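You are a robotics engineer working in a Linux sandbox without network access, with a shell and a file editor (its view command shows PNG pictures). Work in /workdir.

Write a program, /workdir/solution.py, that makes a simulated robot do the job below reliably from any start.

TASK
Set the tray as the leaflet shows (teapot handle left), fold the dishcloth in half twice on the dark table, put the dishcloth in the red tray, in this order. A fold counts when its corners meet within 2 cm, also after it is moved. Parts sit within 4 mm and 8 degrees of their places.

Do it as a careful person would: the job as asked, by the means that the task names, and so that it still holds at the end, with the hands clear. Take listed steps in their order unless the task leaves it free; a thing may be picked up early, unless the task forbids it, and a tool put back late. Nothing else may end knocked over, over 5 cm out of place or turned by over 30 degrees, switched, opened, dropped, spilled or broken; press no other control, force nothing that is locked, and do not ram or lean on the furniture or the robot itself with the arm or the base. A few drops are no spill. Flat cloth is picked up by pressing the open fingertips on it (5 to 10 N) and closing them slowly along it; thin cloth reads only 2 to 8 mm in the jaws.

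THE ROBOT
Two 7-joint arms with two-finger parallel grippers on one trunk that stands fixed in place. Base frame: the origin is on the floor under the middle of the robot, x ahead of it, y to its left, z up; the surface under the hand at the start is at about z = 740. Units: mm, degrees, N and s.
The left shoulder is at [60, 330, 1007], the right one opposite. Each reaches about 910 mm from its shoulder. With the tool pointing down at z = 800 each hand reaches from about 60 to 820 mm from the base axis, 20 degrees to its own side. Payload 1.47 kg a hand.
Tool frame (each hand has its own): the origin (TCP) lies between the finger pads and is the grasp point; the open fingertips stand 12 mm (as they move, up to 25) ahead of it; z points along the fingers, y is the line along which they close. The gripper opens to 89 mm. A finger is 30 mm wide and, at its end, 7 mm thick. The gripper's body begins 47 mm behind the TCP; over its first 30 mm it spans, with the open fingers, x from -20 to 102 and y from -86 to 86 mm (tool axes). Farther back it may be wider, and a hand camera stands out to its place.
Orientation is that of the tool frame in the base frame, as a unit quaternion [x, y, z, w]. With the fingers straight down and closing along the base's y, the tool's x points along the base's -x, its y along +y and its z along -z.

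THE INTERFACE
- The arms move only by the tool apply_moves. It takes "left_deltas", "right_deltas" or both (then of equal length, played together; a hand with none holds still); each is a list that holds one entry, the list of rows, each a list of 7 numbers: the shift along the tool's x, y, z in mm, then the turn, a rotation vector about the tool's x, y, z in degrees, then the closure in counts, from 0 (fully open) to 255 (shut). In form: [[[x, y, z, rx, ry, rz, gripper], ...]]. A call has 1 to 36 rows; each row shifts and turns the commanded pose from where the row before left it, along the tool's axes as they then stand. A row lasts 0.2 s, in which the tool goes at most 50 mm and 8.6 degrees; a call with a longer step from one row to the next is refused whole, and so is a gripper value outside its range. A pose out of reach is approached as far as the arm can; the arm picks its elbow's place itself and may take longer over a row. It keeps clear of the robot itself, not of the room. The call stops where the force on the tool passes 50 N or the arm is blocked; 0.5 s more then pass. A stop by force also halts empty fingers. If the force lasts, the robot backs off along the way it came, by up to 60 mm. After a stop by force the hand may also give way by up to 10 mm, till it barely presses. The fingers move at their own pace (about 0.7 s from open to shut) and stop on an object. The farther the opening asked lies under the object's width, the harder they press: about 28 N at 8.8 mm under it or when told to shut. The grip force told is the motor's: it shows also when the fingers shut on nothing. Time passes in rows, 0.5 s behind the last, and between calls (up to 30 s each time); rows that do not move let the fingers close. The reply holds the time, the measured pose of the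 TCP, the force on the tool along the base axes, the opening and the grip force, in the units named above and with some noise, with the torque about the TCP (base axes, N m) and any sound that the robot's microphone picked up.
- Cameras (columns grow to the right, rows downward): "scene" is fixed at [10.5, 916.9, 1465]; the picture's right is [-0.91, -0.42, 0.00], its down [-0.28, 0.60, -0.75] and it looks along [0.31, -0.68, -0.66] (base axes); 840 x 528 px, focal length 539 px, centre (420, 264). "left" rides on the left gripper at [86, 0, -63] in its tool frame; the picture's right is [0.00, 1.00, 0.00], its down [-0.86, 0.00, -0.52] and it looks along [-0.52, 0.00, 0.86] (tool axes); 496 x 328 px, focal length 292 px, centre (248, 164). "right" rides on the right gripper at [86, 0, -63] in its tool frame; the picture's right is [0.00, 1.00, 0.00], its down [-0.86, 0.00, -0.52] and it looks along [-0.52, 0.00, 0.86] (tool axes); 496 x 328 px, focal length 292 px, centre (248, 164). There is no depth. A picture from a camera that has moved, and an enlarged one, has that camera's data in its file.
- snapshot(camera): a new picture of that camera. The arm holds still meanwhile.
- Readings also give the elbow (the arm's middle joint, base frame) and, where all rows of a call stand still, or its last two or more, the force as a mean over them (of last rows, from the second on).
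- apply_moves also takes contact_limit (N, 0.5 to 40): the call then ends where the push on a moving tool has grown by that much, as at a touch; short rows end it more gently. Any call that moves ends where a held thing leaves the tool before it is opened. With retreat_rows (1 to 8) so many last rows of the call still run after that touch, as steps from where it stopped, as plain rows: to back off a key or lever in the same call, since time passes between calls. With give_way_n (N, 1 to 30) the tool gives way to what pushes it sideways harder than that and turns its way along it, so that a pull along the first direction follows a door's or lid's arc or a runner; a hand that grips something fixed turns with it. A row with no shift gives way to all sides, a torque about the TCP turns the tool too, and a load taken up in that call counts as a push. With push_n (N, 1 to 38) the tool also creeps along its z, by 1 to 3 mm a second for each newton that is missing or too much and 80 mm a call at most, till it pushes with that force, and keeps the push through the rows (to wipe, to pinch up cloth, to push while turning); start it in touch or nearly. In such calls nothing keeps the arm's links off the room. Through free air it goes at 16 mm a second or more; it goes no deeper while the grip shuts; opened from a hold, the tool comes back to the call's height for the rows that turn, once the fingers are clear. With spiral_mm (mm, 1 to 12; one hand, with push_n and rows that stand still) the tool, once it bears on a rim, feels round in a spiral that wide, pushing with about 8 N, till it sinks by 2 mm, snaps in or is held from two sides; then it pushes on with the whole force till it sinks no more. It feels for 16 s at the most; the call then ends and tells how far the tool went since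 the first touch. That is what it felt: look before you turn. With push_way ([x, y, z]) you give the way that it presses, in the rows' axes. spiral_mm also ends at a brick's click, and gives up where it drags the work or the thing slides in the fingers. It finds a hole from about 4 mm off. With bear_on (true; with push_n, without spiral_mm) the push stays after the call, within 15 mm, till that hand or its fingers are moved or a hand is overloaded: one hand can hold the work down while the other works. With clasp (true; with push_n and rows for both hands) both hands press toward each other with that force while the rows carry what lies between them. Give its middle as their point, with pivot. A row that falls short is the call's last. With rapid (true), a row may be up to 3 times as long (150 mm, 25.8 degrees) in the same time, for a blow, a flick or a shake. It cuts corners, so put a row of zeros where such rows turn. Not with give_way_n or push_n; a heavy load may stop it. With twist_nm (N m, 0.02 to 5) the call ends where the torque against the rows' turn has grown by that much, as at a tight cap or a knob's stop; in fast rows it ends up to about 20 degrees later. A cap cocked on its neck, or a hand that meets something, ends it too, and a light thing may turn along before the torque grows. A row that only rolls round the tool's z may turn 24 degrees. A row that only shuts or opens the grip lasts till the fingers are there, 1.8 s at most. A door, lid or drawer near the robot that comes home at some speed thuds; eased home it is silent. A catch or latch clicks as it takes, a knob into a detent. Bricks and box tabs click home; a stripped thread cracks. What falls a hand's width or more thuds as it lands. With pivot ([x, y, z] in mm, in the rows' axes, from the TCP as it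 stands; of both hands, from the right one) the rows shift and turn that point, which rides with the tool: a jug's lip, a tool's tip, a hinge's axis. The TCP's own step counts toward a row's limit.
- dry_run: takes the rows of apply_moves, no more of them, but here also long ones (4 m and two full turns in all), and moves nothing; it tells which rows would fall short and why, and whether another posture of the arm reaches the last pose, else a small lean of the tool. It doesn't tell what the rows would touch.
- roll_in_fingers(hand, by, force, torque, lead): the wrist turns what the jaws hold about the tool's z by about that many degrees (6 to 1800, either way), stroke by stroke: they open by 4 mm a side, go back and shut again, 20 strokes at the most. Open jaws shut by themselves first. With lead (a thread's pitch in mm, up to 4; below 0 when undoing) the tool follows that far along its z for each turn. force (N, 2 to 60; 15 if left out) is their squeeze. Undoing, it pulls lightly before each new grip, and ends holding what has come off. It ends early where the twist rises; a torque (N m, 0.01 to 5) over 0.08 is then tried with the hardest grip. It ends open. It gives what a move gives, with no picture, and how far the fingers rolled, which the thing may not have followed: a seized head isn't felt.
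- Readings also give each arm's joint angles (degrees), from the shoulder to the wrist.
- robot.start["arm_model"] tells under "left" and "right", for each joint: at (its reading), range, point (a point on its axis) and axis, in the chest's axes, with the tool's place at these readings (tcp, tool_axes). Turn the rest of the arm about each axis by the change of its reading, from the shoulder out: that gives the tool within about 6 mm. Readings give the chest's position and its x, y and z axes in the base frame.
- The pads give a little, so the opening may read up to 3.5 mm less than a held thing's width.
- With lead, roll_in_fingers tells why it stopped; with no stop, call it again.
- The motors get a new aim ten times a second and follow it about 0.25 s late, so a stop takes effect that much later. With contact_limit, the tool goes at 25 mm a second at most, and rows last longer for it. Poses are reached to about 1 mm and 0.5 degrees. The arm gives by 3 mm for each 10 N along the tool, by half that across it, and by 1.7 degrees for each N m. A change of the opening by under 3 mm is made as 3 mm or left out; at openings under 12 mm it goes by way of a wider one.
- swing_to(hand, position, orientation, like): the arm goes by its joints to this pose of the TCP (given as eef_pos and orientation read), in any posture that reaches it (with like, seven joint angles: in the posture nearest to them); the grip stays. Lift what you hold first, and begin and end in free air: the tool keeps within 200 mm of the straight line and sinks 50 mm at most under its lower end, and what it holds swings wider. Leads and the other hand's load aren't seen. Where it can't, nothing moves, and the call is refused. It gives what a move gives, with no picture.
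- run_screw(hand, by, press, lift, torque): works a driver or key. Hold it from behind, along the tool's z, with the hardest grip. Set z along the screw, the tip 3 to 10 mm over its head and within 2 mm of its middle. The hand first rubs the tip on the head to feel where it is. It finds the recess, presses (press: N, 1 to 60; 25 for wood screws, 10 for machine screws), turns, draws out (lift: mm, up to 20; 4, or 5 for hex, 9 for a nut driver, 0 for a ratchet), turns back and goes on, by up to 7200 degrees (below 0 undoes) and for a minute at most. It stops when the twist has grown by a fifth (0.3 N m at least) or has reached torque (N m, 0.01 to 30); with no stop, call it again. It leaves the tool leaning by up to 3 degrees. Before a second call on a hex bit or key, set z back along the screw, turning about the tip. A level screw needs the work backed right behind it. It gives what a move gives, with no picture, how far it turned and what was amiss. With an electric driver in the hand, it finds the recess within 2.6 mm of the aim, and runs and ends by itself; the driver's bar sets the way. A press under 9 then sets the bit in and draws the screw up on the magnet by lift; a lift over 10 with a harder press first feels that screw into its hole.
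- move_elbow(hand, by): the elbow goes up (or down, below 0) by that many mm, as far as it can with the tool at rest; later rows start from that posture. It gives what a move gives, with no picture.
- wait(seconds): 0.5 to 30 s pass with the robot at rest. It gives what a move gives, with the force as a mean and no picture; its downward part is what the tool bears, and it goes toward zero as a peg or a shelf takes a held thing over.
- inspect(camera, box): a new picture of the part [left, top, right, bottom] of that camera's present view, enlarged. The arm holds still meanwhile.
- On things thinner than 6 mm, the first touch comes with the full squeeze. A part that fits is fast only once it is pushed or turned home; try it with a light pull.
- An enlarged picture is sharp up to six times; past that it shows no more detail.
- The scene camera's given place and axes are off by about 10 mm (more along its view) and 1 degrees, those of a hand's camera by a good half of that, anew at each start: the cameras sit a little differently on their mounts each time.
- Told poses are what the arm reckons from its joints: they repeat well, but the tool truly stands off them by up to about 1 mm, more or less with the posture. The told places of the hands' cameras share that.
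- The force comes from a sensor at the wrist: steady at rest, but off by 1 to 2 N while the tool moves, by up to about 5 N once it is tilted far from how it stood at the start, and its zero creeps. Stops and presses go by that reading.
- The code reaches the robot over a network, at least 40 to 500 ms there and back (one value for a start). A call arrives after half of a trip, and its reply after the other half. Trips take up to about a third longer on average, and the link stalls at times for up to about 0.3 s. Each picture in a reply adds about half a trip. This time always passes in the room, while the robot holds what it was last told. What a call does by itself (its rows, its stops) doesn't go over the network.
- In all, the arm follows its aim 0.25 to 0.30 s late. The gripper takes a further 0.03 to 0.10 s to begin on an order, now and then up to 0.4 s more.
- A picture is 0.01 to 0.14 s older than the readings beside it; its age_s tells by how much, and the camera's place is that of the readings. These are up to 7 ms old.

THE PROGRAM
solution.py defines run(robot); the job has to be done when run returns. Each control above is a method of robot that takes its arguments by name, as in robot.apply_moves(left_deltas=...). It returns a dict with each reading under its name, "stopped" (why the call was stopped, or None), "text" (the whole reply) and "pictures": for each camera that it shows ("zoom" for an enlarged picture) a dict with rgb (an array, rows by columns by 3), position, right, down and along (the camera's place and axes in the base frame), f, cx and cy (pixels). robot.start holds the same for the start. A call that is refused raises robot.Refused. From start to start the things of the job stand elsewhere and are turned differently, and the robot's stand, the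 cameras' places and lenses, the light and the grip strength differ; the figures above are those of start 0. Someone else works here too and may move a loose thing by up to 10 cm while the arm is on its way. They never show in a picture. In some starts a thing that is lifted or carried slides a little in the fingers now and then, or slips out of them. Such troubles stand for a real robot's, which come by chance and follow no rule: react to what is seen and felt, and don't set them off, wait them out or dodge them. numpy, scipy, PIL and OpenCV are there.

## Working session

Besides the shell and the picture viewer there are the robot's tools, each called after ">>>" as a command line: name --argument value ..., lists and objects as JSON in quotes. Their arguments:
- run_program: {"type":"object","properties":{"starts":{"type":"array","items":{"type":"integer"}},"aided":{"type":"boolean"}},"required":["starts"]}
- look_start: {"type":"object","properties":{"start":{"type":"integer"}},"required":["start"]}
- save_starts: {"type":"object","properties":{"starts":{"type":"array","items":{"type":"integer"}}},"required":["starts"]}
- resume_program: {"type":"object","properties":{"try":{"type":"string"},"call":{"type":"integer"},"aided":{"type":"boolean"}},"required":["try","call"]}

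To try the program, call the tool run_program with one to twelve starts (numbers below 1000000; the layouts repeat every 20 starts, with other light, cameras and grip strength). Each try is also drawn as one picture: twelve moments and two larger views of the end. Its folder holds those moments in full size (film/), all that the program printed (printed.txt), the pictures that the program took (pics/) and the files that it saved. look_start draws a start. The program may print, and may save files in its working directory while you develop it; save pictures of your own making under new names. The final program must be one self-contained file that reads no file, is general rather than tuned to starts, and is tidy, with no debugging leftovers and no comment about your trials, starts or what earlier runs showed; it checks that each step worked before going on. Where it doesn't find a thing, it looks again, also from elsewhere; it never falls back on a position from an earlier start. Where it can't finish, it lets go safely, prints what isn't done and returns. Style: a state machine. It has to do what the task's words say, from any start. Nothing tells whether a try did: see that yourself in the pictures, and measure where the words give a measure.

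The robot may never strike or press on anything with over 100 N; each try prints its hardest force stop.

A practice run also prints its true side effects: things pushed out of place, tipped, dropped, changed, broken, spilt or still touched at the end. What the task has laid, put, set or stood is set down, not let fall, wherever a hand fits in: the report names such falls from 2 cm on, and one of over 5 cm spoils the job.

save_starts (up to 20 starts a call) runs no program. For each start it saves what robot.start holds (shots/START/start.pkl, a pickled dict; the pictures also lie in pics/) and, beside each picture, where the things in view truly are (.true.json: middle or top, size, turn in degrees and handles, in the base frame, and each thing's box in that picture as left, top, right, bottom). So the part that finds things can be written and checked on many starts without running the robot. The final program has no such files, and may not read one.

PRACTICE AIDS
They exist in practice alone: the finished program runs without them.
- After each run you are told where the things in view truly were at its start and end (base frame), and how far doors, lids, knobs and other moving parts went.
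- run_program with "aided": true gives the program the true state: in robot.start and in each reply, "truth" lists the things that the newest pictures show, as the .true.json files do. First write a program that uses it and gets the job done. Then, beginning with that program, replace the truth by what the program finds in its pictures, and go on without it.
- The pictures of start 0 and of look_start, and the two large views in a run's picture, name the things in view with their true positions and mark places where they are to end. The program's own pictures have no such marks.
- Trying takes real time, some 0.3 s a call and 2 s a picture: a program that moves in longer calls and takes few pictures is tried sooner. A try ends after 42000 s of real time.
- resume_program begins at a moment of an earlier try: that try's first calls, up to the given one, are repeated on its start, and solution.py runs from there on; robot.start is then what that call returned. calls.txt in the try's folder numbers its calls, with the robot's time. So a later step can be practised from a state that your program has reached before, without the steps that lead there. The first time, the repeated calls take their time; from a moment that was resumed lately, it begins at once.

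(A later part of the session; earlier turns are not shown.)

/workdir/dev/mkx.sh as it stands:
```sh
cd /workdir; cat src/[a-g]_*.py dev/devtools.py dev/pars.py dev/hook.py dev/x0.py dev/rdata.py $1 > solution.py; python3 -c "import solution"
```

```bash
cd /workdir; cat src/f_fold.py src/g_run.py
```

```text
# ---------------------------------------------------------------- folding the cloth

class ClothFolding:
    """The states in which both hands fold the dishcloth and lay it in the red tray. Each returns the next.

    The first fold hangs the cloth from its middle line and draws it out double, its open edge toward the robot.
    The second turns the right half over the left, so that all four corners lie at the near left.
    """

    HEM = 48.0              # how much of the edge is gathered for the second fold
    LANDING = 58.0          # how far beyond the fingers that edge comes to lie
    LEFT_REACH = (335, -312)    # the farthest spot at which the left hand can take an edge

    def __init__(self, rig, table, then):
        self.rig, self.left, self.right, self.table, self.then = rig, rig.left, rig.right, table, then
        self.sheet = self.flat = self.hands = None
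        self.folds, self.nudges, self.in_tray = 0, 0, False

    def look_at(self, target, distance, yaw):
        return look_at(self.right, at(target, TABLE), distance, yaw, self.table.hulls())

    def measure(self, near, distance, height, yaws=(180, 120, 240)):
        """Looks at the cloth, from elsewhere if need be, till a view shows all of it."""
        for farther, yaw in enumerate(yaws):
            view = self.look_at(near, distance + 50 * farther, yaw)
            sheet = view and find_sheet(view, near, TABLE + height)
            if sheet and sheet.whole:
                self.sheet = sheet
                return sheet
            near = sheet.centre if sheet else near
        raise Trouble('the dishcloth was not seen whole')

    def travel(self, arm, goal, width):
        travel(arm, goal, self.table.hulls(), width=width)

    def withdraw_left(self):
        pose = self.left.pose
        self.left.move(pose.raised_to(max(pose.p[2], TABLE + 120)).shifted([-15, 50, 0]),
                       Pose(np.array([max(pose.p[0], 360), max(pose.p[1] + 200, 180), TABLE + 220]), pose.yaw))

    def find_cloth(self):
        tray = self.table.tray.centre
        for spot in ((450, tray[1] - 350), (450, tray[1] - 550), (620, tray[1] - 350), (400, tray[1] - 200)):
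            view = self.look_at(spot, 500, 120)
            self.sheet = view and find_sheet(view, spot)
            if self.sheet:
                return self.find_red_tray if self.right.calibrated else self.fit_camera
        raise Trouble('the dishcloth was not found')

    def fit_camera(self):
        """Looks at the pattern from three sides, which shows how the camera sits on the hand."""
        near = self.sheet.centre
        views = [self.look_at(near + X * ahead, distance, yaw)
                 for ahead, distance, yaw in ((0, 440, 270), (20, 480, 180), (60, 440, 90))]
        sightings = [(view, find_sheet(view, near)) for view in views if view]
        sightings = [(view, sheet) for view, sheet in sightings if sheet]
        if len(sightings) > 1:
            calibrate_on_cloth(self.right, *zip(*sightings))
        if not self.right.calibrated:
            raise Trouble("the dishcloth's pattern was not seen well")
        return self.find_red_tray

    def locate_red_tray(self):
        known, cloth = self.table.red_tray, self.sheet.centre
        for spot in (known.centre if known else cloth - Y * 270, cloth - Y * 330, cloth + [150, -270, 0]):
            view = self.look_at(spot, 430, 180)
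            red = view and find_red_tray(view, spot)
            if red:
                self.table.red_tray = red
                return red
        raise Trouble('the red tray was not found')

    def find_red_tray(self):
        self.locate_red_tray()
        return self.assess

    def assess(self):
        """Tells from the cloth's size how far the folding has got."""
        sheet = self.measure(self.sheet.centre + X * 60, 440, 1.5, (90, 180, 270))
        if sheet.size.min() > 230 and (not self.flat or sheet.measures(self.flat.size, 35, 15)):
            self.flat, self.folds = self.flat or sheet, 0
            return self.take_middle
        if not self.flat:
            raise Trouble('the dishcloth does not lie open')
        if self.table.red_tray.holds(sheet.centre[None]):
            return self.check_in_tray
        return self.check_double if sheet.size[1] > 0.75 * self.flat.size[1] else self.check_stack

    def take_middle(self):
        """Pinches both ends of the middle line."""
        sheet = self.sheet
        right, left = (sheet.middle(end + sheet.y * inward, sheet.x)
                       for end, inward in zip(sheet.ends(sheet.centre, sheet.y), (22, -22)))
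        yaw = heading(left - right)
        self.hands = Hands(self.rig, {self.right: Hold(right, yaw), self.left: Hold(left, yaw)})
        for arm, hold in self.hands.holds.items():
            self.travel(arm, hold.pose(100, 46), 46)
        self.confirm_unmoved()
        self.hands.pinch(46)
        if not self.hands.have_cloth():
            raise Trouble('the fingers did not get hold of the dishcloth')
        return self.lay_double

    def confirm_unmoved(self):
        """Sees, from over the cloth, that its squares still are where they were measured."""
        squares = blue_squares(Plan(self.right.look(), self.sheet.centre, 220))
        gaps = np.linalg.norm(squares[:, None] - self.sheet.squares, axis=2)
        if not len(squares) or np.percentile(gaps.min(1), 70) > 8:
            raise Trouble('the dishcloth is not where it was')

    def lay_double(self):
        """Lifts the cloth till both halves hang, and draws them out on the table beside the red tray."""
        hands, red, length = self.hands, self.table.red_tray, self.sheet.size[0] / 2 - 27
        half = apart(*(hold.p for hold in hands.holds.values())) / 2
        x = min(red.centre[0] - 85, self.LEFT_REACH[0]) + 140
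        y = max(red.hull()[:, 1].max() + 44, self.LEFT_REACH[1]) + self.sheet.size[1] / 2
        hands.holds = {self.right: Hold(at((x, y - half), TABLE), 90), self.left: Hold(at((x, y + half), TABLE), 90)}
        run = X * (1.15 * length + 25)
        hands.must(lambda arm, hold: [arm.pose.raised_to(hold.pose(length + 15).p[2]), hold.pose(length + 15, 0, -run)],
                   pace=25, hold=4)
        hands.must(lambda arm, hold: [hold.pose(length - 15, 0, X * 40 - run), hold.pose(F1[0], 0, -X * F1[2], F1[1])], pace=18, hold=1)
        hands.move(lambda arm, hold: [Step(width=25), Step(rows=2), arm.pose.shifted([25, 0, 12]),
                                      arm.pose.shifted([30, 0, 80])], pace=15)
        self.withdraw_left()
        self.sheet.centre = at((x - 70, y), TABLE)
        return self.check_double

    def check_double(self):
        """Halves that are out of line make the outline longer or wider than half the cloth."""
        sheet = self.measure(self.sheet.centre, 340, 3)
        self.folds = int(sheet.measures(self.flat.size / [2, 1], (8, 30), (15, 22)))
        if not self.folds:
            raise Trouble("the first fold's corners do not meet")
        return self.take_edge

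    def take_edge(self):
        """Grips the right edge, the right hand by the crease and the left by the loose corners."""
        sheet, hem = self.sheet, self.HEM
        near, far = sheet.ends(sheet.centre - sheet.y * 105, sheet.x)
        holds = {self.right: Hold(sheet.ends(far - sheet.x * 25, sheet.y)[0] + sheet.y * hem, sheet.turn + 180, -14),
                 self.left: Hold(sheet.ends(near + sheet.x * 28, sheet.y)[0] + sheet.y * hem, sheet.turn)}
        self.hands = grip = EdgeGrip(self.rig, holds, -sheet.y, hem + 5, 2)
        self.travel(self.right, grip.over(self.right, 100), grip.opening)
        self.travel(self.left, grip.over(self.left, 110).shifted(Y * 150), grip.opening)
        self.left.move(grip.over(self.left, 100))
        self.confirm_unmoved()
        grip.take()
        if not grip.have_cloth() or self.left.width < 3.3:
            NOTE(self.rig, 'BAD %.1f %.1f'%(self.left.width, self.right.width)); self.left.look()
            grip.give_back()
            raise Trouble('the fingers did not get both plies of the dishcloth')
        return self.turn_over

    def turn_over(self):
        """Carries the edge over the left half. That half slides a little meanwhile, so each hand aims by its corner."""
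        sheet, hands = self.sheet, self.hands
        x, y, starts = sheet.x, sheet.y, hands.holds
        hands.holds = {arm: hold._replace(p=sheet.ends(hold.p, y)[1] - y * self.LANDING - x) for arm, hold in starts.items()}
        hands.must(lambda arm, hold: [starts[arm].pose(25, 0, y * 15), starts[arm].pose(48, 0, y * 45),
                                      hold.pose(48, 0, -y * 15)], pace=12, hold=2)
        sides = {self.left: -1, self.right: 1}
        corners = {arm: sheet.corner(side, 1) for arm, side in sides.items()}
        for _ in range(2):
            slides = {arm: corner_slide(arm.look(), corners[arm], side * x, y) for arm, side in sides.items()}
            corners = {arm: corners[arm] + slides[arm] for arm in sides}
            hands.holds = {arm: hold.moved(x * (slides[self.left] @ x) + y * (slides[arm] @ y))
                           for arm, hold in hands.holds.items()}
            hands.must(lambda arm, hold: [hold.pose(48)], pace=8, hold=2)
        hands.shift(y * 10)
        hands.must(lambda arm, hold: [hold.pose(15)], pace=8, hold=1)
        return self.smooth

    def smooth(self):
        """Opens the jaws forward and brushes the gathered edge flat with the trailing fingers, twice."""
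        hands, y = self.hands, self.sheet.y
        hands.move(lambda arm, hold: [Step(hold.pose(15, w, y * (w - 4) / 2), w) for w in (14, 24, 35, 46)], pace=12, hold=2)
        hands.move(lambda arm, hold: [hold.pose(11, 46, y * 21), hold.pose(11, 46, y * 36), Step(hold.pose(13, 24, y * 50), 24, 5)], pace=6, hold=1)
        hands.move(lambda arm, hold: [hold.pose(50, 24, y * 50), Step(hold.pose(50, 12, -y * 32), 12)], pace=25, hold=1)
        hands.move(lambda arm, hold: [hold.pose(13, 12, -y * 32), hold.pose(12, 12, y * 25)], pace=8, hold=1)
        hands.rise(40, 12)
        corner = hands.holds[self.left].moved(y * 32 - self.sheet.x * 10)
        self.left.move(corner.pose(40), corner.pose(14), pace=12, hold=1)
        self.left.move(Step(rows=10), push_n=10)
        self.left.move(corner.pose(50), pace=12)
        self.withdraw_left()
        self.sheet.centre = self.sheet.centre + y * self.sheet.size[1] / 4
        return self.check_stack

    def top_corner(self):
        """The corner of the stack's top ply, known by its pattern."""
        flat, sheet = self.flat, self.sheet
        margin = flat.corner(1, -1) - flat.last_square(1, -1)
        return sheet.last_square(-1, 1) - turned(margin, sheet.turn - flat.turn)

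    def stagger(self):
        """The way from the top ply's corner to that of the whole stack."""
        return self.sheet.corner(-1, 1) - self.top_corner()

    def is_neat(self):
        return self.sheet.measures(self.flat.size / 2, 25, 26) and np.linalg.norm(self.stagger()) < 20

    def check_stack(self):
        self.measure(self.sheet.centre, 330, 9)
        self.folds = 1 + self.is_neat()
        return self.take_stack

    def take_stack(self):
        """Takes the second crease by its faces. The jaws shut evenly on its loop, so that no ply is dragged."""
        sheet, arm = self.sheet, self.right
        self.locate_red_tray()
        crease = sheet.ends(sheet.centre, sheet.y)[0]

        def step(depth, width, height):
            return Step(leaning(at(crease + sheet.y * depth, TABLE + height), width, sheet.turn + 180, 42), width)

        self.travel(arm, step(-14, 34, 80).pose, 34)
        self.confirm_unmoved()
        arm.must(step(-14, 34, 6), pace=15, hold=2)
        arm.move(step(-14, 34, -6), pace=1, contact_limit=3)
        level = arm.pose.p[2] - step(-14, 34, 0).pose.p[2] + 0.8
        arm.move(step(-14, 34, level), step(5, 15, level), step(20, 0, level), pace=3, hold=3)
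        if arm.width < 2:
            raise Trouble('the fingers did not get hold of the folded dishcloth')
        return self.lay_in_tray

    def lay_in_tray(self):
        """Draws the stack over the tray's rim and sets its crease down by the far side."""
        red, arm = self.table.red_tray, self.right

        def pose(behind, height, lean, width=0):
            return leaning(red.centre + turned([0, behind, height], red.turn), width, red.turn + 180, lean)

        arm.must(pose(190, 58, 42), pose(95, 62, 42), pose(20, 56, 42), pose(-45, 42, 30), pace=12, hold=1)
        arm.move(pose(-60, 22, 15), pose(-60, 12, 15), pace=5, contact_limit=8)
        arm.move(Step(arm.pose.shifted(pose(0, 0, 15, 25).p - pose(0, 0, 15).p), 25, 3),
                 pose(-73, 40, 15, 25), pose(-80, 80, 10, 25), pace=6, hold=1)
        self.sheet.centre = red.centre
        return self.knead

    def knead(self):
        """Ruffles the corners across the bend that the grip has left in them, which lays them flat."""
        sheet, red, arm = self.measure(self.sheet.centre, 330, 14), self.locate_red_tray(), self.right
        spot = turned(sheet.corner(-1, 1) + sheet.x * 38 - sheet.y * 28 - red.centre, -red.turn)
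        hold = Hold(red.centre + turned(np.clip(spot, -64, 64), red.turn), sheet.turn + 90)
        self.hands = Hands(self.rig, {arm: hold})
        self.travel(arm, hold.pose(50, 44), 44)
        NOTE(self.rig, 'LAID')
        if not arm.move(hold.pose(18, 44), pace=5, contact_limit=6):
            self.hands.press(4, 10)
            self.hands.rub((36, 28, 20, 28, 36, 44), 4)
        self.hands.rise(60)
        return self.check_in_tray

    def check_in_tray(self):
        sheet = self.measure(self.sheet.centre, 330, 14)
        self.in_tray = self.locate_red_tray().holds(sheet.edge)
        self.folds = min(self.folds, 1 + self.is_neat())
        return self.then

    def left_undone(self):
        steps = (("the first fold's corners do not meet", self.folds > 0),
                 ("the second fold's corners do not meet", self.folds > 1),
                 ('the dishcloth is not in the red tray', self.in_tray))
        return [lack for lack, done in steps if not done]

    def let_go(self):
        """Lowers cloth that is still held, opens the fingers and lifts both hands clear."""
        holding = [arm for arm in (self.left, self.right) if arm.asked < 1 < arm.width]
        if holding:
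            self.rig.move({arm: [arm.pose.raised_to(TABLE + 40)] for arm in holding}, pace=5, contact_limit=8)
            self.rig.move({arm: [Step(width=40)] for arm in holding}, hold=3)
        self.rig.move({arm: [arm.pose.raised_to(max(arm.pose.p[2], TABLE + 140))] for arm in (self.left, self.right)}, pace=20)
        if self.left.pose.p[1] < 170:
            self.withdraw_left()

    def recover(self):
        self.let_go()
        return self.find_cloth


# ---------------------------------------------------------------- the job

PATIENCE = 6    # how many troubles in a row are met before the job is given up


def run(robot):
    """Runs the states one after the other. After a trouble the hands let go, look again and go on from there."""
    rig, table = Rig(robot), Table()
    cloth = ClothFolding(rig, table, then=None)
    tea = TraySetting(rig, table, then=cloth.find_cloth)
    state, troubles = tea.find_tray, Counter()
    rig.rest()
    while state:
        job = state.__self__
        try:
            state = state()
        except (Trouble, robot.Refused, ValueError, IndexError) as trouble:
            print(f'{state.__name__}: {trouble}')
            stage = job, len(job.left_undone())
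            troubles[stage] += 1
            if troubles[stage] > PATIENCE:
                with suppress(Trouble, robot.Refused):
                    job.let_go()
                break
            state = getattr(trouble, 'remedy', None) or job.recover
    rig.rest()
    undone = tea.left_undone() + cloth.left_undone()
    print('Not done: ' + '; '.join(undone) + '.' if undone else 'Done.')
```

```bash
cd /workdir; cat src/d_cloth.py
```

```text
# ---------------------------------------------------------------- seeing the cloth

def blueness(plan):
    rgb = plan.blur(plan.rgb, 0.8) + 8
    return np.log(rgb[..., 2] / rgb[..., 0])


def blue_squares(plan):
    """The dark squares of the check pattern: the largest group of blue spots at the pattern's pitch."""
    blue = blueness(plan)
    spots = plan.blur(blue, 2.5) - plan.blur(blue, 7)
    inside = cv2.erode(plan.seen.astype(np.uint8), plan.disc(8), borderValue=0) > 0
    cells = plan.peaks(np.where(inside & (plan.blur(blue, 2.5) > 0.2), spots, 0), 0.12, 9)
    if len(cells) < 6:
        return np.zeros((0, 3))
    gaps = np.linalg.norm(cells[:, None] - cells, axis=2) * plan.scale
    linked = (abs(gaps - 30) < 6).astype(int)
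    linked *= ((linked @ linked * (abs(gaps - 42) < 7)) >= 2).any(1)
    groups = connected_components(linked * linked.T, directed=False)[1]
    cells = cells[groups == np.bincount(groups).argmax()]
    i, j = cells.T
    steps = [(spots[i + a, j + b] - spots[i - a, j - b])
             / (4 * spots[i, j] - 2 * spots[i + a, j + b] - 2 * spots[i - a, j - b]) for a, b in ((1, 0), (0, 1))]
    return plan.place(cells + np.clip(np.transpose(steps), -0.5, 0.5))


class Sheet:
    """The cloth's outline, with the rectangle round it: x and y are that rectangle's axes."""

    def __init__(self, edge, squares, whole):
        self.edge, self.squares, self.whole = edge, squares, whole
        centre, _, angle = cv2.minAreaRect(edge[:, :2].astype(np.float32))
        self.centre, self.turn = at(centre, edge[0, 2]), (angle + 45) % 90 - 45
        self.x, self.y = way(self.turn), way(self.turn + 90)
        self.size = np.array([np.ptp(edge @ self.x), np.ptp(edge @ self.y)])

    def ends(self, point, axis):
        """Where the line through the point along the axis leaves the cloth, behind and ahead."""
        along, aside = (self.edge - point) @ axis, (self.edge - point) @ np.cross(Z, axis)
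        along = along[abs(aside) < abs(aside).min() + 10]
        middle = (along.min() + along.max()) / 2
        return point + axis * np.median(along[along <= middle]), point + axis * np.median(along[along >= middle])

    def middle(self, point, axis):
        return np.mean(self.ends(point, axis), axis=0)

    def corner(self, sx, sy):
        """The outline's corner on the side of these signs of x and y."""
        return self.edge[(self.edge @ (sx * self.x + sy * self.y)).argmax()]

    def last_square(self, sx, sy):
        """Where the top ply's last row of squares meets its last column, on the side of these signs."""
        axes = np.array([sx * self.x, sy * self.y])
        spots = (self.squares - self.centre) @ axes.T
        last = spots[spots.sum(1).argmax()]
        return self.centre + spots[np.linalg.norm(spots - last, axis=1) < 50].max(0) @ axes

    def trimmed_edge(self):
        """The outline without what merely touches the cloth: each side ends where a good part of it ends."""
        pattern = Sheet(self.squares, self.squares, True)
        axes = np.array([pattern.x, pattern.y])
        reaches = [[(self.ends(square, axis) - pattern.centre) @ axis for axis in axes] for square in self.squares]
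        behind, ahead = np.percentile(np.abs(reaches), 25, axis=0).T + 3
        return pattern.centre + np.clip((self.edge - pattern.centre) @ axes.T, -behind, ahead) @ axes

    def measures(self, size, under, over):
        return bool(np.all((self.size > size - under) & (self.size < size + over)))


def find_sheet(view, near, z=TABLE + 1.5):
    """The cloth as this view shows it, or None."""
    plan = Plan(view, at(near, z), 330)
    squares = blue_squares(plan)
    if len(squares) < 6:
        return None
    checked = np.zeros(plan.seen.shape, np.uint8)
    cv2.fillConvexPoly(checked, cv2.convexHull(plan.cell(squares)[:, ::-1].astype(np.int32)), 1)
    blue, light = blueness(plan), plan.rgb.mean(2)
    white, bright = np.percentile(blue[checked > 0], 15), np.median(light[checked > 0])
    around = cv2.dilate(checked, plan.disc(70)) & plan.seen
    ground = np.median(blue[(around > 0) & (blue < white - 0.15)])
    mask = around & (blue > white - min((white - ground) / 2, 0.35)) & (light > 0.3 * bright)
    mask = cv2.morphologyEx(mask, cv2.MORPH_OPEN, plan.disc(3))
    labels = cv2.connectedComponents(mask, connectivity=4)[1]
    mask = (labels == np.bincount(labels[(checked & mask) > 0]).argmax()).astype(np.uint8)
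    contour = max(cv2.findContours(mask, cv2.RETR_EXTERNAL, cv2.CHAIN_APPROX_NONE)[0], key=len)[:, 0, ::-1]
    hidden = cv2.dilate(1 - around, plan.disc(3))

    def sheet_with(edge):
        return Sheet(edge, squares, hidden[tuple(np.clip(plan.cell(edge), 0, len(hidden) - 1).T)].mean() < 0.02)

    sheet = sheet_with(plan.place(contour))
    return sheet if sheet.whole else sheet_with(sheet.trimmed_edge())


def calibrate_on_cloth(arm, views, sheets):
    """Fits the camera's mount to the pattern's squares, seen in several views of the whole cloth."""
    marks = sheets[0].squares - sheets[0].centre
    sightings = []
    for view, sheet in zip(views, sheets):
        gaps = np.linalg.norm((sheet.squares - sheet.centre)[:, None] - marks, axis=2)
        good = gaps.min(1) < 11
        sightings.append((view, gaps.argmin(1)[good], view.project(sheet.squares[good]), sheet.centre[2]))
    calibrate(arm, sightings)


def corner_slide(view, near, x, y):
    """How far the cloth's corner that points along x + y has slid from near; nought where it doesn't show."""
    plan = Plan(view, near, 60, 0.5)
    offsets = plan.place(np.indices(plan.seen.shape).transpose(1, 2, 0)) - near
    along_x, along_y = offsets @ x, offsets @ y
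    tone = plan.blur(shade(plan.rgb, 2 * BLUE - 1.5 * RED), 0.6)
    cloth, table = plan.seen & (along_x < -15) & (along_y < -12), plan.seen & (abs(along_x - 25) < 10)
    if min(cloth.sum(), table.sum()) < 200 or np.median(tone[cloth]) < np.median(tone[table]) + 0.3:
        return 0 * X
    mask = plan.seen & (tone > (np.median(tone[cloth]) + np.median(tone[table])) / 2)
    labels = cv2.connectedComponents(cv2.morphologyEx(mask.astype(np.uint8), cv2.MORPH_OPEN, plan.disc(1)))[1]
    mask = labels == np.bincount(labels[cloth], labels[cloth] > 0).argmax()
    offset = offsets[mask][(along_x + along_y)[mask].argmax()]
    return offset if np.linalg.norm(offset) < 35 else 0 * X


class RedTray(NamedTuple):
    centre: np.ndarray
    turn: float

    HALF, HEIGHT = np.array([120.0, 100.0]), 30.0

    def hull(self):
        rim = turned(rectangle(self.HALF - 4)[0][::3], self.turn) + self.centre
        return np.array([(x, y, 5, TABLE + self.HEIGHT) for x, y, _ in rim])

    def holds(self, points):
        return bool(np.all(abs(turned(points - self.centre, -self.turn)[:, :2]) < self.HALF))


def find_red_tray(view, near):
    """The red tray as this view shows it, or None."""
    slopes = Slopes(Plan(view, at(near, TABLE + RedTray.HEIGHT), 400, 2.5), RED - GREEN)
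    score, centre, turn = slopes.best(*rectangle(RedTray.HALF), range(-90, 90, 2))
    return RedTray(at(centre, TABLE), turn) if score > 0.5 else None


# ---------------------------------------------------------------- handling the cloth

class Hold(NamedTuple):
    """Where and how a hand holds the cloth; p is the spot under the fingertips."""
    p: np.ndarray
    yaw: float
    pitch: float = 0.0

    def moved(self, by):
        return self._replace(p=self.p + by)

    def pose(self, height, width=0.0, shift=0.0, roll=0.0):
        """The pose with the lowest edge of the fingertips this high over the table."""
        point = at(self.p + shift, TABLE + height + 15 * abs(np.sin(np.radians(self.pitch))))
        return tips_at(point, width, self.yaw, self.pitch, roll)


def leaning(point, width, yaw, lean):
    """The pose of a hand that leans to one side, with its lower fingertip resting on the point."""
    width = max(width, 4)
    pose = tips_at(point, width, yaw, roll=-lean)
    return pose.shifted(Z * 7 * np.sin(np.radians(lean)) - pose.axes[:, 1] * width / 2)


class Hands:
    """One hand or both, each with its hold, moving as one."""

    def __init__(self, rig, holds):
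        self.rig, self.holds = rig, holds

    def move(self, steps, **options):
        """Runs steps(arm, hold) on each arm."""
        return self.rig.move({arm: steps(arm, hold) for arm, hold in self.holds.items()}, **options)

    def must(self, steps, **options):
        self.rig.must({arm: steps(arm, hold) for arm, hold in self.holds.items()}, **options)

    def shift(self, by):
        self.holds = {arm: hold.moved(by) for arm, hold in self.holds.items()}

    def press(self, force, rows):
        self.move(lambda arm, hold: [Step(rows=rows)], push_n=force, bear_on=True)

    def rise(self, by, pace=15):
        self.move(lambda arm, hold: [arm.pose.shifted(Z * by)], pace=pace, hold=1)

    def have_cloth(self, least=1.0):
        return all(least < arm.width < 16 for arm in self.holds)

    def rub(self, widths, force):
        """Takes the jaws through these openings while the fingertips keep pressing on the cloth."""
        def steps(arm, _):
            return [Step(arm.pose.shifted(Z * (fingertip(max(w, 14)) - fingertip(arm.asked))), w) for w in widths]

        self.move(steps, hold=2, push_n=force, bear_on=True)

    def pinch(self, opening):
        """Gathers a single ply into a ridge under each hand, shuts on it and lifts it a little."""
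        self.must(lambda arm, hold: [Step(hold.pose(40, opening), opening)], hold=2)
        self.must(lambda arm, hold: [hold.pose(4, opening)], pace=8, hold=1)
        self.press(7, 3)
        self.rub([*np.linspace(opening, 14, int((opening - 14) / 6) + 2)[1:], 0], 7)
        self.move(lambda arm, hold: [hold.pose(35)], pace=15, hold=1)


class EdgeGrip(Hands):
    """A grip on all plies of an edge, of which a plain pinch takes only the top one.

    One finger stays on the cloth at the hold. The other starts on the table beyond the edge, which lies toward out,
    and shoves the edge up into an arch between the jaws.
    """

    FORCE, OUTER_SHARE = 10.0, 0.3

    def __init__(self, rig, holds, out, opening, plies):
        super().__init__(rig, holds)
        self.out, self.opening, self.plies = out, opening, plies
        self.drop = dict.fromkeys(holds, 0.85 * plies)      # how far the outer fingertip stands below the inner

    def roll(self, arm, width):
        side = np.sign(way(self.holds[arm].yaw + 90) @ self.out)
        return float(-side * np.degrees(self.drop[arm] / (max(width, 20) + 7)))

    def over(self, arm, height):
        return self.holds[arm].pose(height, self.opening, self.out * self.opening / 2, self.roll(arm, self.opening))

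    def outer_share(self, arm, unloaded):
        """The share of the hand's push that its outer finger bears."""
        force, torque = np.array([arm.reading('force'), arm.reading('ft_torque')]) - unloaded
        torque = torque * 1000 - np.cross(arm.pose.axes[:, 2] * fingertip(arm.width), force)
        return 0.5 + torque @ np.cross(self.out, Z) / max(force[2], 1) / (arm.width + 7)

    def bear_down(self):
        """Presses the open fingers down, and rolls each hand till both its fingers bear."""
        self.must(lambda arm, hold: [Step(self.over(arm, 25), self.opening)], hold=2)
        self.must(lambda arm, hold: [self.over(arm, 2 * self.plies + 4)], pace=8, hold=3)
        unloaded = {arm: [arm.reading('force'), arm.reading('ft_torque')] for arm in self.holds}
        self.press(self.FORCE, 7)
        for _ in range(4):
            excess = {arm: self.outer_share(arm, unloaded[arm]) - self.OUTER_SHARE for arm in self.holds}
            uneven = [arm for arm in self.holds if abs(excess[arm]) >= 0.13]
            if not uneven:
                break
            before = {arm: self.roll(arm, self.opening) for arm in self.holds}
            for arm in uneven:
                self.drop[arm] -= np.clip(2 * excess[arm], -0.8, 0.8)
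            self.move(lambda arm, hold: [arm.pose.rolled(self.roll(arm, self.opening) - before[arm])],
                      hold=5, push_n=self.FORCE, bear_on=True)

    def stroke(self, widths, force):
        """Takes the jaws through these openings while the inner fingers stay where they are."""
        def step(arm, width):
            first, last = max(arm.asked, 4), max(width, 4)
            pose = arm.pose.rolled(self.roll(arm, last) - self.roll(arm, first))
            return Step(pose.shifted(arm.pose.axes[:, 2] * (fingertip(first) - fingertip(last))
                                     + self.out * (last - first) / 2), width)

        self.move(lambda arm, hold: [step(arm, width) for width in widths], hold=2, push_n=force, bear_on=True)

    def take(self):
        self.bear_down()
        last = 8 + 3 * self.plies
        self.stroke([*np.linspace(self.opening, last, int((self.opening - last) / 5) + 2)[1:], 0], self.FORCE)
        self.move(lambda arm, hold: [hold.pose(16 + 2 * self.plies)], pace=8, hold=2)

    def give_back(self):
        """Sets the edge down and lets the arch spring open."""
        height = 2 * self.plies + 4
        self.move(lambda arm, hold: [hold.pose(height)] + [Step(hold.pose(height, w, self.out * (w - 4) / 2), w)
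                                                           for w in np.linspace(20, self.opening, 4)], pace=8, hold=3)
        self.rise(70)
```

```bash
cd /workdir; cat src/e_tea.py
```

```text
# ---------------------------------------------------------------- setting the tray

class Place(NamedTuple):
    """A place in the leaflet. Heights count from the tray's floor."""
    kind: Kind
    ring: int
    seat: float         # height of the part's foot when it sits there
    brim: float         # height of what it has to pass into or over
    play: float = 2.0   # how far above its seat the hand may feel a touch when it has gone in
    push: float = 0.0   # N with which it is pushed home


LEAFLET = (Place(TEAPOT, 0, 0, 5, play=2.5), Place(STRAINER, 0, 30, 64, play=12), Place(TEAPOT_LID, 0, 59, 66, play=4),
           Place(CADDY, 1, 0, 5), Place(CADDY_LID, 1, 56, 70, play=11, push=15),
           *(Place(CUP, k, 0, 5) for k in (5, 4, 3, 2)))
HANDLE_LEFT = 90.0
SQUEEZE = 11.0      # how far under a part's width the jaws are driven


class Table:
    """What is known to stand on the table."""

    def __init__(self):
        self.tray, self.red_tray, self.leaflet, self.parts = None, None, None, []

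    @property
    def loose(self):
        return [part for part in self.parts if not part.placed]

    def hulls(self, *but):
        hulls = [[[0, 0, 0, 0]], self.tray and self.tray.hull(), self.red_tray and self.red_tray.hull(), self.leaflet]
        return np.vstack([h for h in hulls if h is not None] + [part.hull() for part in self.parts if part not in but])

    def on_ring(self, index):
        """The parts that are set on this ring, from the bottom up."""
        return sorted((part for part in self.parts if part.placed and apart(part.foot, self.tray.ring(index)) < 15),
                      key=lambda part: part.foot[2])

    @property
    def free_rings(self):
        return [k for k in range(len(RINGS)) if not self.on_ring(k)]

    def sight_loose(self, view, kinds, near, half):
        """The parts of these kinds that the view shows standing loose on the table or on the tray."""
        def on_tray(sighting):
            kind, foot = sighting.part.kind, sighting.part.foot
            if clearance(foot[None], self.tray.hull()) > 0:
                return sighting
            rim = view.onto(view.project(foot + Z * kind.rim.height), TRAY_FLOOR + 2 + kind.rim.height)
            return sight_part(view, kind, rim - Z * kind.rim.height)

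        taken = np.vstack([self.leaflet] + [part.hull() for part in self.parts if part.placed])
        sightings = [on_tray(s) for kind in kinds for s in find_parts(view, kind, at(near, TABLE), half)]
        return [s for s in sightings if s and clearance(s.part.foot[None], taken) > 12]

    def move_tray(self, tray):
        for part in self.parts:
            if part.placed:
                part.foot = tray.centre + turned(part.foot - self.tray.centre, tray.turn - self.tray.turn)
                part.turn += tray.turn - self.tray.turn
        self.tray = tray

    def take_stock(self, sightings, wanted):
        """Takes for the loose parts those on which two views agree. Returns the kinds that are still missing."""
        def votes(one):
            return sum(s.score - 0.45 for s in sightings
                       if s.part.kind is one.part.kind and apart(s.part.foot, one.part.foot) < 5)

        missing, found = list(wanted), []
        for sighting in sorted(sightings, key=lambda s: (-votes(s), -s.score)):
            part = sighting.part
            if votes(sighting) > 0.6 and part.kind in missing and all(apart(part.foot, p.foot) > 40 for p in found):
                missing.remove(part.kind)
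                found.append(part)
        self.parts = [part for part in self.parts if part.placed] + found
        return missing

    def update(self, view):
        """Follows the loose parts in a close view. Returns those that it shows."""
        shown = []
        for part in self.loose:
            sighting = sight_part(view, part.kind, part.foot, 5)
            if not sighting and fit_rim(view, part.kind.rim, part.foot).seen > 0.8:
                others = [p for p in self.loose if p is not part]
                sighting = next((s for s in self.sight_loose(view, [part.kind], part.foot, 120)
                                 if s.score > 0.6 and all(apart(s.part.foot, p.foot) > 45 for p in others)), None)
            if sighting:
                part.foot = sighting.part.foot
                part.turn = sighting.part.turn if sighting.score > 0.55 else part.turn
                shown.append(part)
        return shown


class TraySetting:
    """The states in which the left hand sets the tray. Each returns the next."""

    SURVEY = (((-140, -90), 400, 180), ((-140, 150), 400, 180), ((-20, 270), 420, 180), ((120, 170), 450, 180),
              ((-110, -40), 380, 270), ((-100, 220), 380, 90), ((80, 260), 400, 90), ((-200, 60), 330, 270),
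              ((60, -100), 450, 180), ((-60, 380), 420, 180))
    PROBES = [0 * X] + [r * way(a) for r, angles in ((2.4, (0, 180, 90, 270)), (4.8, range(0, 360, 45)), (7.2, (0, 180)))
                        for a in angles]

    def __init__(self, rig, table, then):
        self.arm, self.table, self.then = rig.left, table, then
        self.todo = list(LEAFLET)
        self.part = self.goal = self.grasp = self.held = None

    @property
    def place(self):
        return self.todo[0]

    def look_at(self, target, distance, yaw):
        return look_at(self.arm, target, distance, yaw, self.table.hulls())

    def find_tray(self):
        table = self.table
        for spot in ((520, 230), (520, 60), (520, 400), (650, 230)):
            view = self.look_at(at(spot, TABLE), 540, 180)
            tray = view and find_tray(view, at(spot, TABLE))
            if not tray:
                continue
            if len(table.free_rings) > 2:
                tray = fit_tray(view, tray, table.free_rings, (0, 180))
            if not table.tray or apart(tray.centre, table.tray.centre) > 6:
                table.move_tray(Tray(at(tray.centre, TABLE), tray.turn))
            return self.find_leaflet
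        raise Trouble('the bamboo tray was not found')

    def find_leaflet(self):
        table = self.table
        for shift in ((100, -20), (120, 130), (120, -170), (220, 0)):
            view = self.look_at(table.tray.centre + at(shift, 0), 540, 180)
            leaflet = view and find_leaflet(view, table.tray)
            if leaflet is not None:
                table.leaflet = leaflet
                return self.measure_tray if table.free_rings else self.survey
        raise Trouble('the leaflet was not found')

    def measure_tray(self):
        """Measures the rings from three sides, which also shows how the camera sits on the hand."""
        table, free, sightings = self.table, self.table.free_rings, []
        for shift, distance, yaw in (((0, 20), 300, 270), ((0, 0), 250, 180), ((0, -20), 300, 90)):
            view = self.look_at(table.tray.centre + at(shift, 0), distance, yaw)
            rings = view and see_rings(view, fit_tray(view, table.tray, free), free)
            if rings:
                sightings.append((view, np.array(list(rings)), view.project(list(rings.values())), RING_TOP))
        if not self.arm.calibrated and len(sightings) == 3:
            calibrate(self.arm, sightings)
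        if not self.arm.calibrated:
            raise Trouble("the tray's rings were not seen well")
        rings = [ring for view, ids, pixels, z in sightings for ring in zip(ids, view.onto(pixels, z))]
        if len(rings) > 1:
            table.move_tray(tray_through(rings, table.tray))
        for part in table.on_ring(0)[-1:] + table.on_ring(1)[-1:]:
            fits = [fit_rim(view, part.kind.rim, part.foot, 5) for view, *_ in sightings]
            part.foot = np.mean([fit.foot for fit in fits if fit.good] or [part.foot], axis=0)
        return self.survey

    def survey(self):
        """Looks round the tray till all parts that are not yet on it are found."""
        table, wanted, sightings = self.table, [place.kind for place in self.todo], []
        missing = wanted
        for shift, distance, yaw in self.SURVEY:
            view = self.look_at(table.tray.centre + at(shift, 0), distance, yaw)
            if view:
                sightings += table.sight_loose(view, set(wanted), table.tray.centre + at(shift, 0), 380)
                missing = table.take_stock(sightings, wanted)
            if not missing:
                return self.choose
        raise Trouble(f'the {missing[0].name} was not found')

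    def choose(self):
        """Takes up the leaflet's next step."""
        if not self.todo:
            return self.review
        if abs(self.arm.reading('joint angles')[2]) > 35:
            self.arm.move(self.arm.pose.raised_to(max(self.arm.pose.p[2], TABLE + 230)))
            self.arm.go_to_rest()
        ring = self.table.tray.ring(self.place.ring)
        self.part = min((p for p in self.table.loose if p.kind is self.place.kind), key=lambda p: apart(p.foot, ring))
        return self.approach

    def seat(self):
        """The part as it is to sit."""
        below = self.table.on_ring(self.place.ring)
        centre = self.table.tray.ring(self.place.ring)
        if below:
            centre = 0.25 * centre + 0.75 * below[-1].foot
        return Part(self.place.kind, at(centre, TRAY_FLOOR + self.place.seat), HANDLE_LEFT + self.table.tray.turn)

    def approach(self):
        """Goes over the part and sees whether it and its neighbours still stand where they stood."""
        table, part, kind = self.table, self.part, self.part.kind
        before = np.array([p.foot for p in table.loose])
        self.grasp = plan_grasp(self.arm, part, self.seat(), table.hulls(part, *table.on_ring(self.place.ring)))
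        hover = grasp_pose(part, self.grasp.take, self.grasp.pitch).shifted(Z * (kind.top - kind.grip + 70))
        travel(self.arm, hover, table.hulls(), width=opening_for(kind))
        if part not in table.update(self.arm.look()):
            raise Trouble(f'the {kind.name} is not where it was')
        return self.approach if abs(before - [p.foot for p in table.loose]).max() > 8 else self.grip

    def grip(self):
        arm, part, kind = self.arm, self.part, self.part.kind
        pose = grasp_pose(part, self.grasp.take, self.grasp.pitch)
        above = pose.shifted(Z * (kind.top - kind.grip + 15))
        arm.move(above, hold=1)
        arm.settle(above)
        fit = fit_rim(arm.look(), kind.rim, part.foot)
        if fit.support < 0.4 or apart(fit.foot, part.foot) > 4:
            raise Trouble(f'the {kind.name} is not where it was')
        arm.move(pose, pace=5, contact_limit=6)
        if arm.pose.p[2] > pose.p[2] + 4:
            raise Trouble(f'the fingers met something above the {kind.name}')
        arm.move(Step(width=kind.width - SQUEEZE, rows=2), hold=2)
        if abs(arm.width - kind.width + 1) > 3.5:
            raise Trouble(f'the fingers did not shut squarely on the {kind.name}')
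        self.held = Held(arm, part)
        return self.carry

    def carry(self):
        arm, table, held = self.arm, self.table, self.held
        goal = self.seat()
        over = replace(goal, foot=at(goal.foot, TRAY_FLOOR + self.place.brim + 20))
        convey(arm, held.now(), held.pose_for(over, self.grasp.put), table.hulls(self.part))
        held.follow(arm.look())
        return self.set_down

    def set_down(self):
        """Lowers the part till it touches; where it lands on the brim, it is lifted and tried a little aside."""
        arm, held, place, goal = self.arm, self.held, self.place, self.seat()
        for shift in self.PROBES:
            pose = held.pose_for(goal, self.grasp.put).shifted(turned(shift, self.grasp.put))
            above = pose.shifted(Z * (place.brim - place.seat + 5))
            arm.move(arm.pose.raised_to(max(arm.pose.p[2], above.p[2])), above, hold=1)
            arm.settle(above)
            arm.move(pose.shifted(-Z * 16), pace=2.5, contact_limit=5)
            held.check()
            if arm.pose.p[2] < pose.p[2] + place.play:
                break
        else:
            raise Trouble(f'the {place.kind.name} did not go into its place')
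        if place.push:
            arm.move(Step(rows=10), push_n=place.push)
        self.part.foot, self.part.turn = goal.foot, goal.turn
        arm.move(Step(width=place.kind.width + 8), hold=2)
        self.held = None
        arm.move(arm.pose.shifted(Z * (place.kind.top - place.kind.grip + 65)), pace=20, hold=1)
        return self.check

    def check(self):
        """Sees whether the part sits in its place; if not, it is taken again."""
        part, goal, view = self.part, self.seat(), self.arm.look()
        fit = fit_rim(view, part.kind.rim, part.foot, 6)
        if fit.support < 0.4:
            raise Trouble(f'the {part.kind.name} is not where it was set')
        part.foot = fit.foot
        if part.kind is TEAPOT:
            part.turn = handle_heading(view, part.foot)[0]
        if apart(part.foot, goal.foot) > (4 if self.place.seat else 3.2) or abs(wrap(part.turn - goal.turn)) > 5.5:
            raise Trouble(f'the {part.kind.name} does not sit in its place', self.approach)
        self.confirm_tray(view)
        part.placed = True
        self.todo.pop(0)
        self.table.update(view)
        return self.choose

    def confirm_tray(self, view):
        """Makes sure that the tray has stayed: by a ring in this view, else by its outline from above."""
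        tray = self.table.tray
        if not see_rings(view, tray, set(self.table.free_rings) - {self.place.ring}):
            view = self.look_at(tray.centre, 450, 180)
            outline = view and find_tray(view, tray.centre)
            if outline and apart(outline.centre, tray.centre) > 8:
                raise Trouble('the bamboo tray is not where it was')

    def review(self):
        """Looks at the set tray from both ends. A part that sits too high seems to stand in two places."""
        table = self.table
        views = [self.look_at(table.tray.centre + Y * aside, 380, 180) for aside in (-110, 110)]
        for place in {place.ring: place for place in LEAFLET}.values():
            part, ring = table.on_ring(place.ring)[-1], table.tray.ring(place.ring)
            fits = [fit_rim(view, part.kind.rim, part.foot, 6) for view in views if view]
            feet = [fit.foot for fit in fits if fit.support > 0.4]
            REVIEW(part, fits, ring)
            part.foot = np.mean(feet or [part.foot], axis=0)
            if not feet or apart(part.foot, ring) > 4.5 or apart(feet[0], feet[-1]) > 5.5:
                part.placed, self.todo = False, [place]
                raise Trouble(f'the {part.kind.name} no longer sits in its place', self.choose if feet else None)
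        self.arm.go_to_rest()
        return self.then

    def left_undone(self):
        return [f'the {place.kind.name} is not set' for place in self.todo]

    def let_go(self):
        """Sets a part that is still held back where it was taken, and lifts the open hand clear."""
        arm, held, self.held = self.arm, self.held, None
        if held and held.holds:
            with suppress(Trouble):
                convey(arm, held.now(), held.pose.shifted(Z * 20), self.table.hulls(held.part))
            arm.move(arm.pose.shifted(Z * (TABLE - held.now().foot[2] - 10)), pace=5, contact_limit=5)
        if self.part:
            arm.move(Step(width=min(max(arm.width, self.part.kind.width) + 8, OPEN)), hold=2)
        arm.move(arm.pose.raised_to(max(arm.pose.p[2], TABLE + 170)), Step(width=OPEN), pace=20)

    def recover(self):
        self.let_go()
        return self.find_tray


class Held:
    """A part in the hand: its foot and its axis in the tool's frame."""

    SLIDES = ((0, 0), (0, 6), (0, -6), (0, 12), (0, -12), (7, 0), (-7, 0), (7, 8), (-7, 8), (0, 18))

    def __init__(self, arm, part):
        self.arm, self.part, self.pose = arm, part, arm.pose
        self.foot = (part.foot - arm.pose.p) @ arm.pose.axes * [1, 0, 1]
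        self.axis = Z @ arm.pose.axes
        self.first = self.measure(arm.look())

    def measure(self, view, slides=((0, 0),)):
        """Foot and axis as the view shows them, sought at each of these slides in turn; or None."""
        pose = view.pose
        for x, z in slides:
            fit = fit_rim(view, self.part.kind.rim, pose.to_base(self.foot + [x, 0, z]), 5, loose=True)
            if fit.seen > 0.4 and fit.support > (0.95 if x or z else 0.8):
                return (fit.foot - pose.p) @ pose.axes, fit.axis @ pose.axes
        return None

    @property
    def holds(self):
        return self.arm.width > self.part.kind.width - SQUEEZE + 2.5

    def check(self):
        if not self.holds:
            raise Trouble(f'the {self.part.kind.name} slipped out of the fingers')

    def follow(self, view):
        """Takes account of a slide in the fingers. A small one along the line of sight can't be told from none."""
        self.check()
        last = self.measure(view, self.SLIDES)
        if self.first and last:
            slide, tilt = np.subtract(last, self.first)
            sight = self.foot + self.axis * self.part.kind.rim.height - CAMERA_PLACE
            slide -= sight * np.clip(slide[0], -5.5, 5.5) / sight[0]
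            if np.linalg.norm(slide) > 3:
                self.foot = self.foot + slide * [1, 0, 1]
            if np.linalg.norm(tilt) > 0.12:
                self.axis = self.axis + tilt

    def now(self):
        pose = self.arm.pose
        return replace(self.part, foot=pose.to_base(self.foot), turn=self.part.turn + pose.yaw - self.pose.yaw)

    def pose_for(self, goal, yaw):
        """The pose of the hand with which the part stands upright as the goal."""
        if self.part.kind is TEAPOT:
            yaw = self.pose.yaw + goal.turn - self.part.turn
        pose = Pose(goal.foot, yaw, float(np.degrees(np.arctan2(self.axis[0], -self.axis[2]))))
        return pose.shifted(-pose.axes @ self.foot)
```

```bash
cd /workdir; cat dev/mk.sh dev/ts.sh dev/xx.sh dev/pars.py; ls dev; cat dev/hooks.py 2>/dev/null | head -120
```

```text
cd /workdir; cat src/[a-g]_*.py dev/devtools.py dev/pars.py dev/hook.py > solution.py; python3 -c "import solution"
for d in /workdir/runs/$1_start*; do printf -- "--- ${d##*start}"; cut -c1-700 $d/log.txt | tr -d ',' | sed 's/-0\.0 /0 /g; s/\.0\b//g' | awk '/^ /{printf "%s",$0;next}{printf "\n%s",$0}END{print ""}' | tr -s ' '; done
cd /workdir; cp dev/rd$1.py dev/rdata.py; (cat dev/x2.py; echo "def exp(rig):"; echo "    job=job_of(rig); L,R=rig.left,rig.right; $2") > dev/x1.py; sh dev/mkx.sh dev/x1.py
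CLOTH_ONLY=False
PARS=[dict(F1=(10,0,0)),dict(F1=(30,0,10)),dict(F1=(22,25,0))]
a.png
b.png
c1.py
c2.py
cal9.pkl
callno.py
cl.py
cmp.py
devtools.py
e1.py
e10.py
e11.py
e12.py
e2.py
e3.py
e4.py
e5.py
e6.py
e7.py
e8.py
e9.py
f1.py
f10.py
f11.py
f12.py
f13.py
f14.py
f15.py
f16.py
f2.py
f2p.py
f3.py
f4.py
f5.py
f6.py
f7.py
f8.py
f9.py
fc.py
g1.py
g2.py
g3.py
h0.py
h1.py
h2.py
h3.py
hook.py
keys.py
lib0.py
m0.png
m1.png
m2.png
m3.png
meta.py
mk.sh
mkr.py
mkr.sh
mkt.sh
mkx.sh
mont.py
pars.py
pp.py
prof.py
r1.py
r2.py
r3.py
rd138.py
rd140.py
rd143.py
rd144.py
rd157.py
rdata.py
side.py
sum.sh
t1.py
t2.py
t3.py
t4.py
t5.py
t6.py
tmp
ts.sh
v1.py
v10.py
v11.py
v12.py
v13.py
v14.py
v15.py
v16.py
v17.py
v18.py
v2.py
v3.py
v4.py
v5.py
v6.py
v7.py
v8.py
v9.py
vis0.py
vt.py
x0.py
x1.py
x2.py
xx.sh
zr.py
zs.py
zz.py
```

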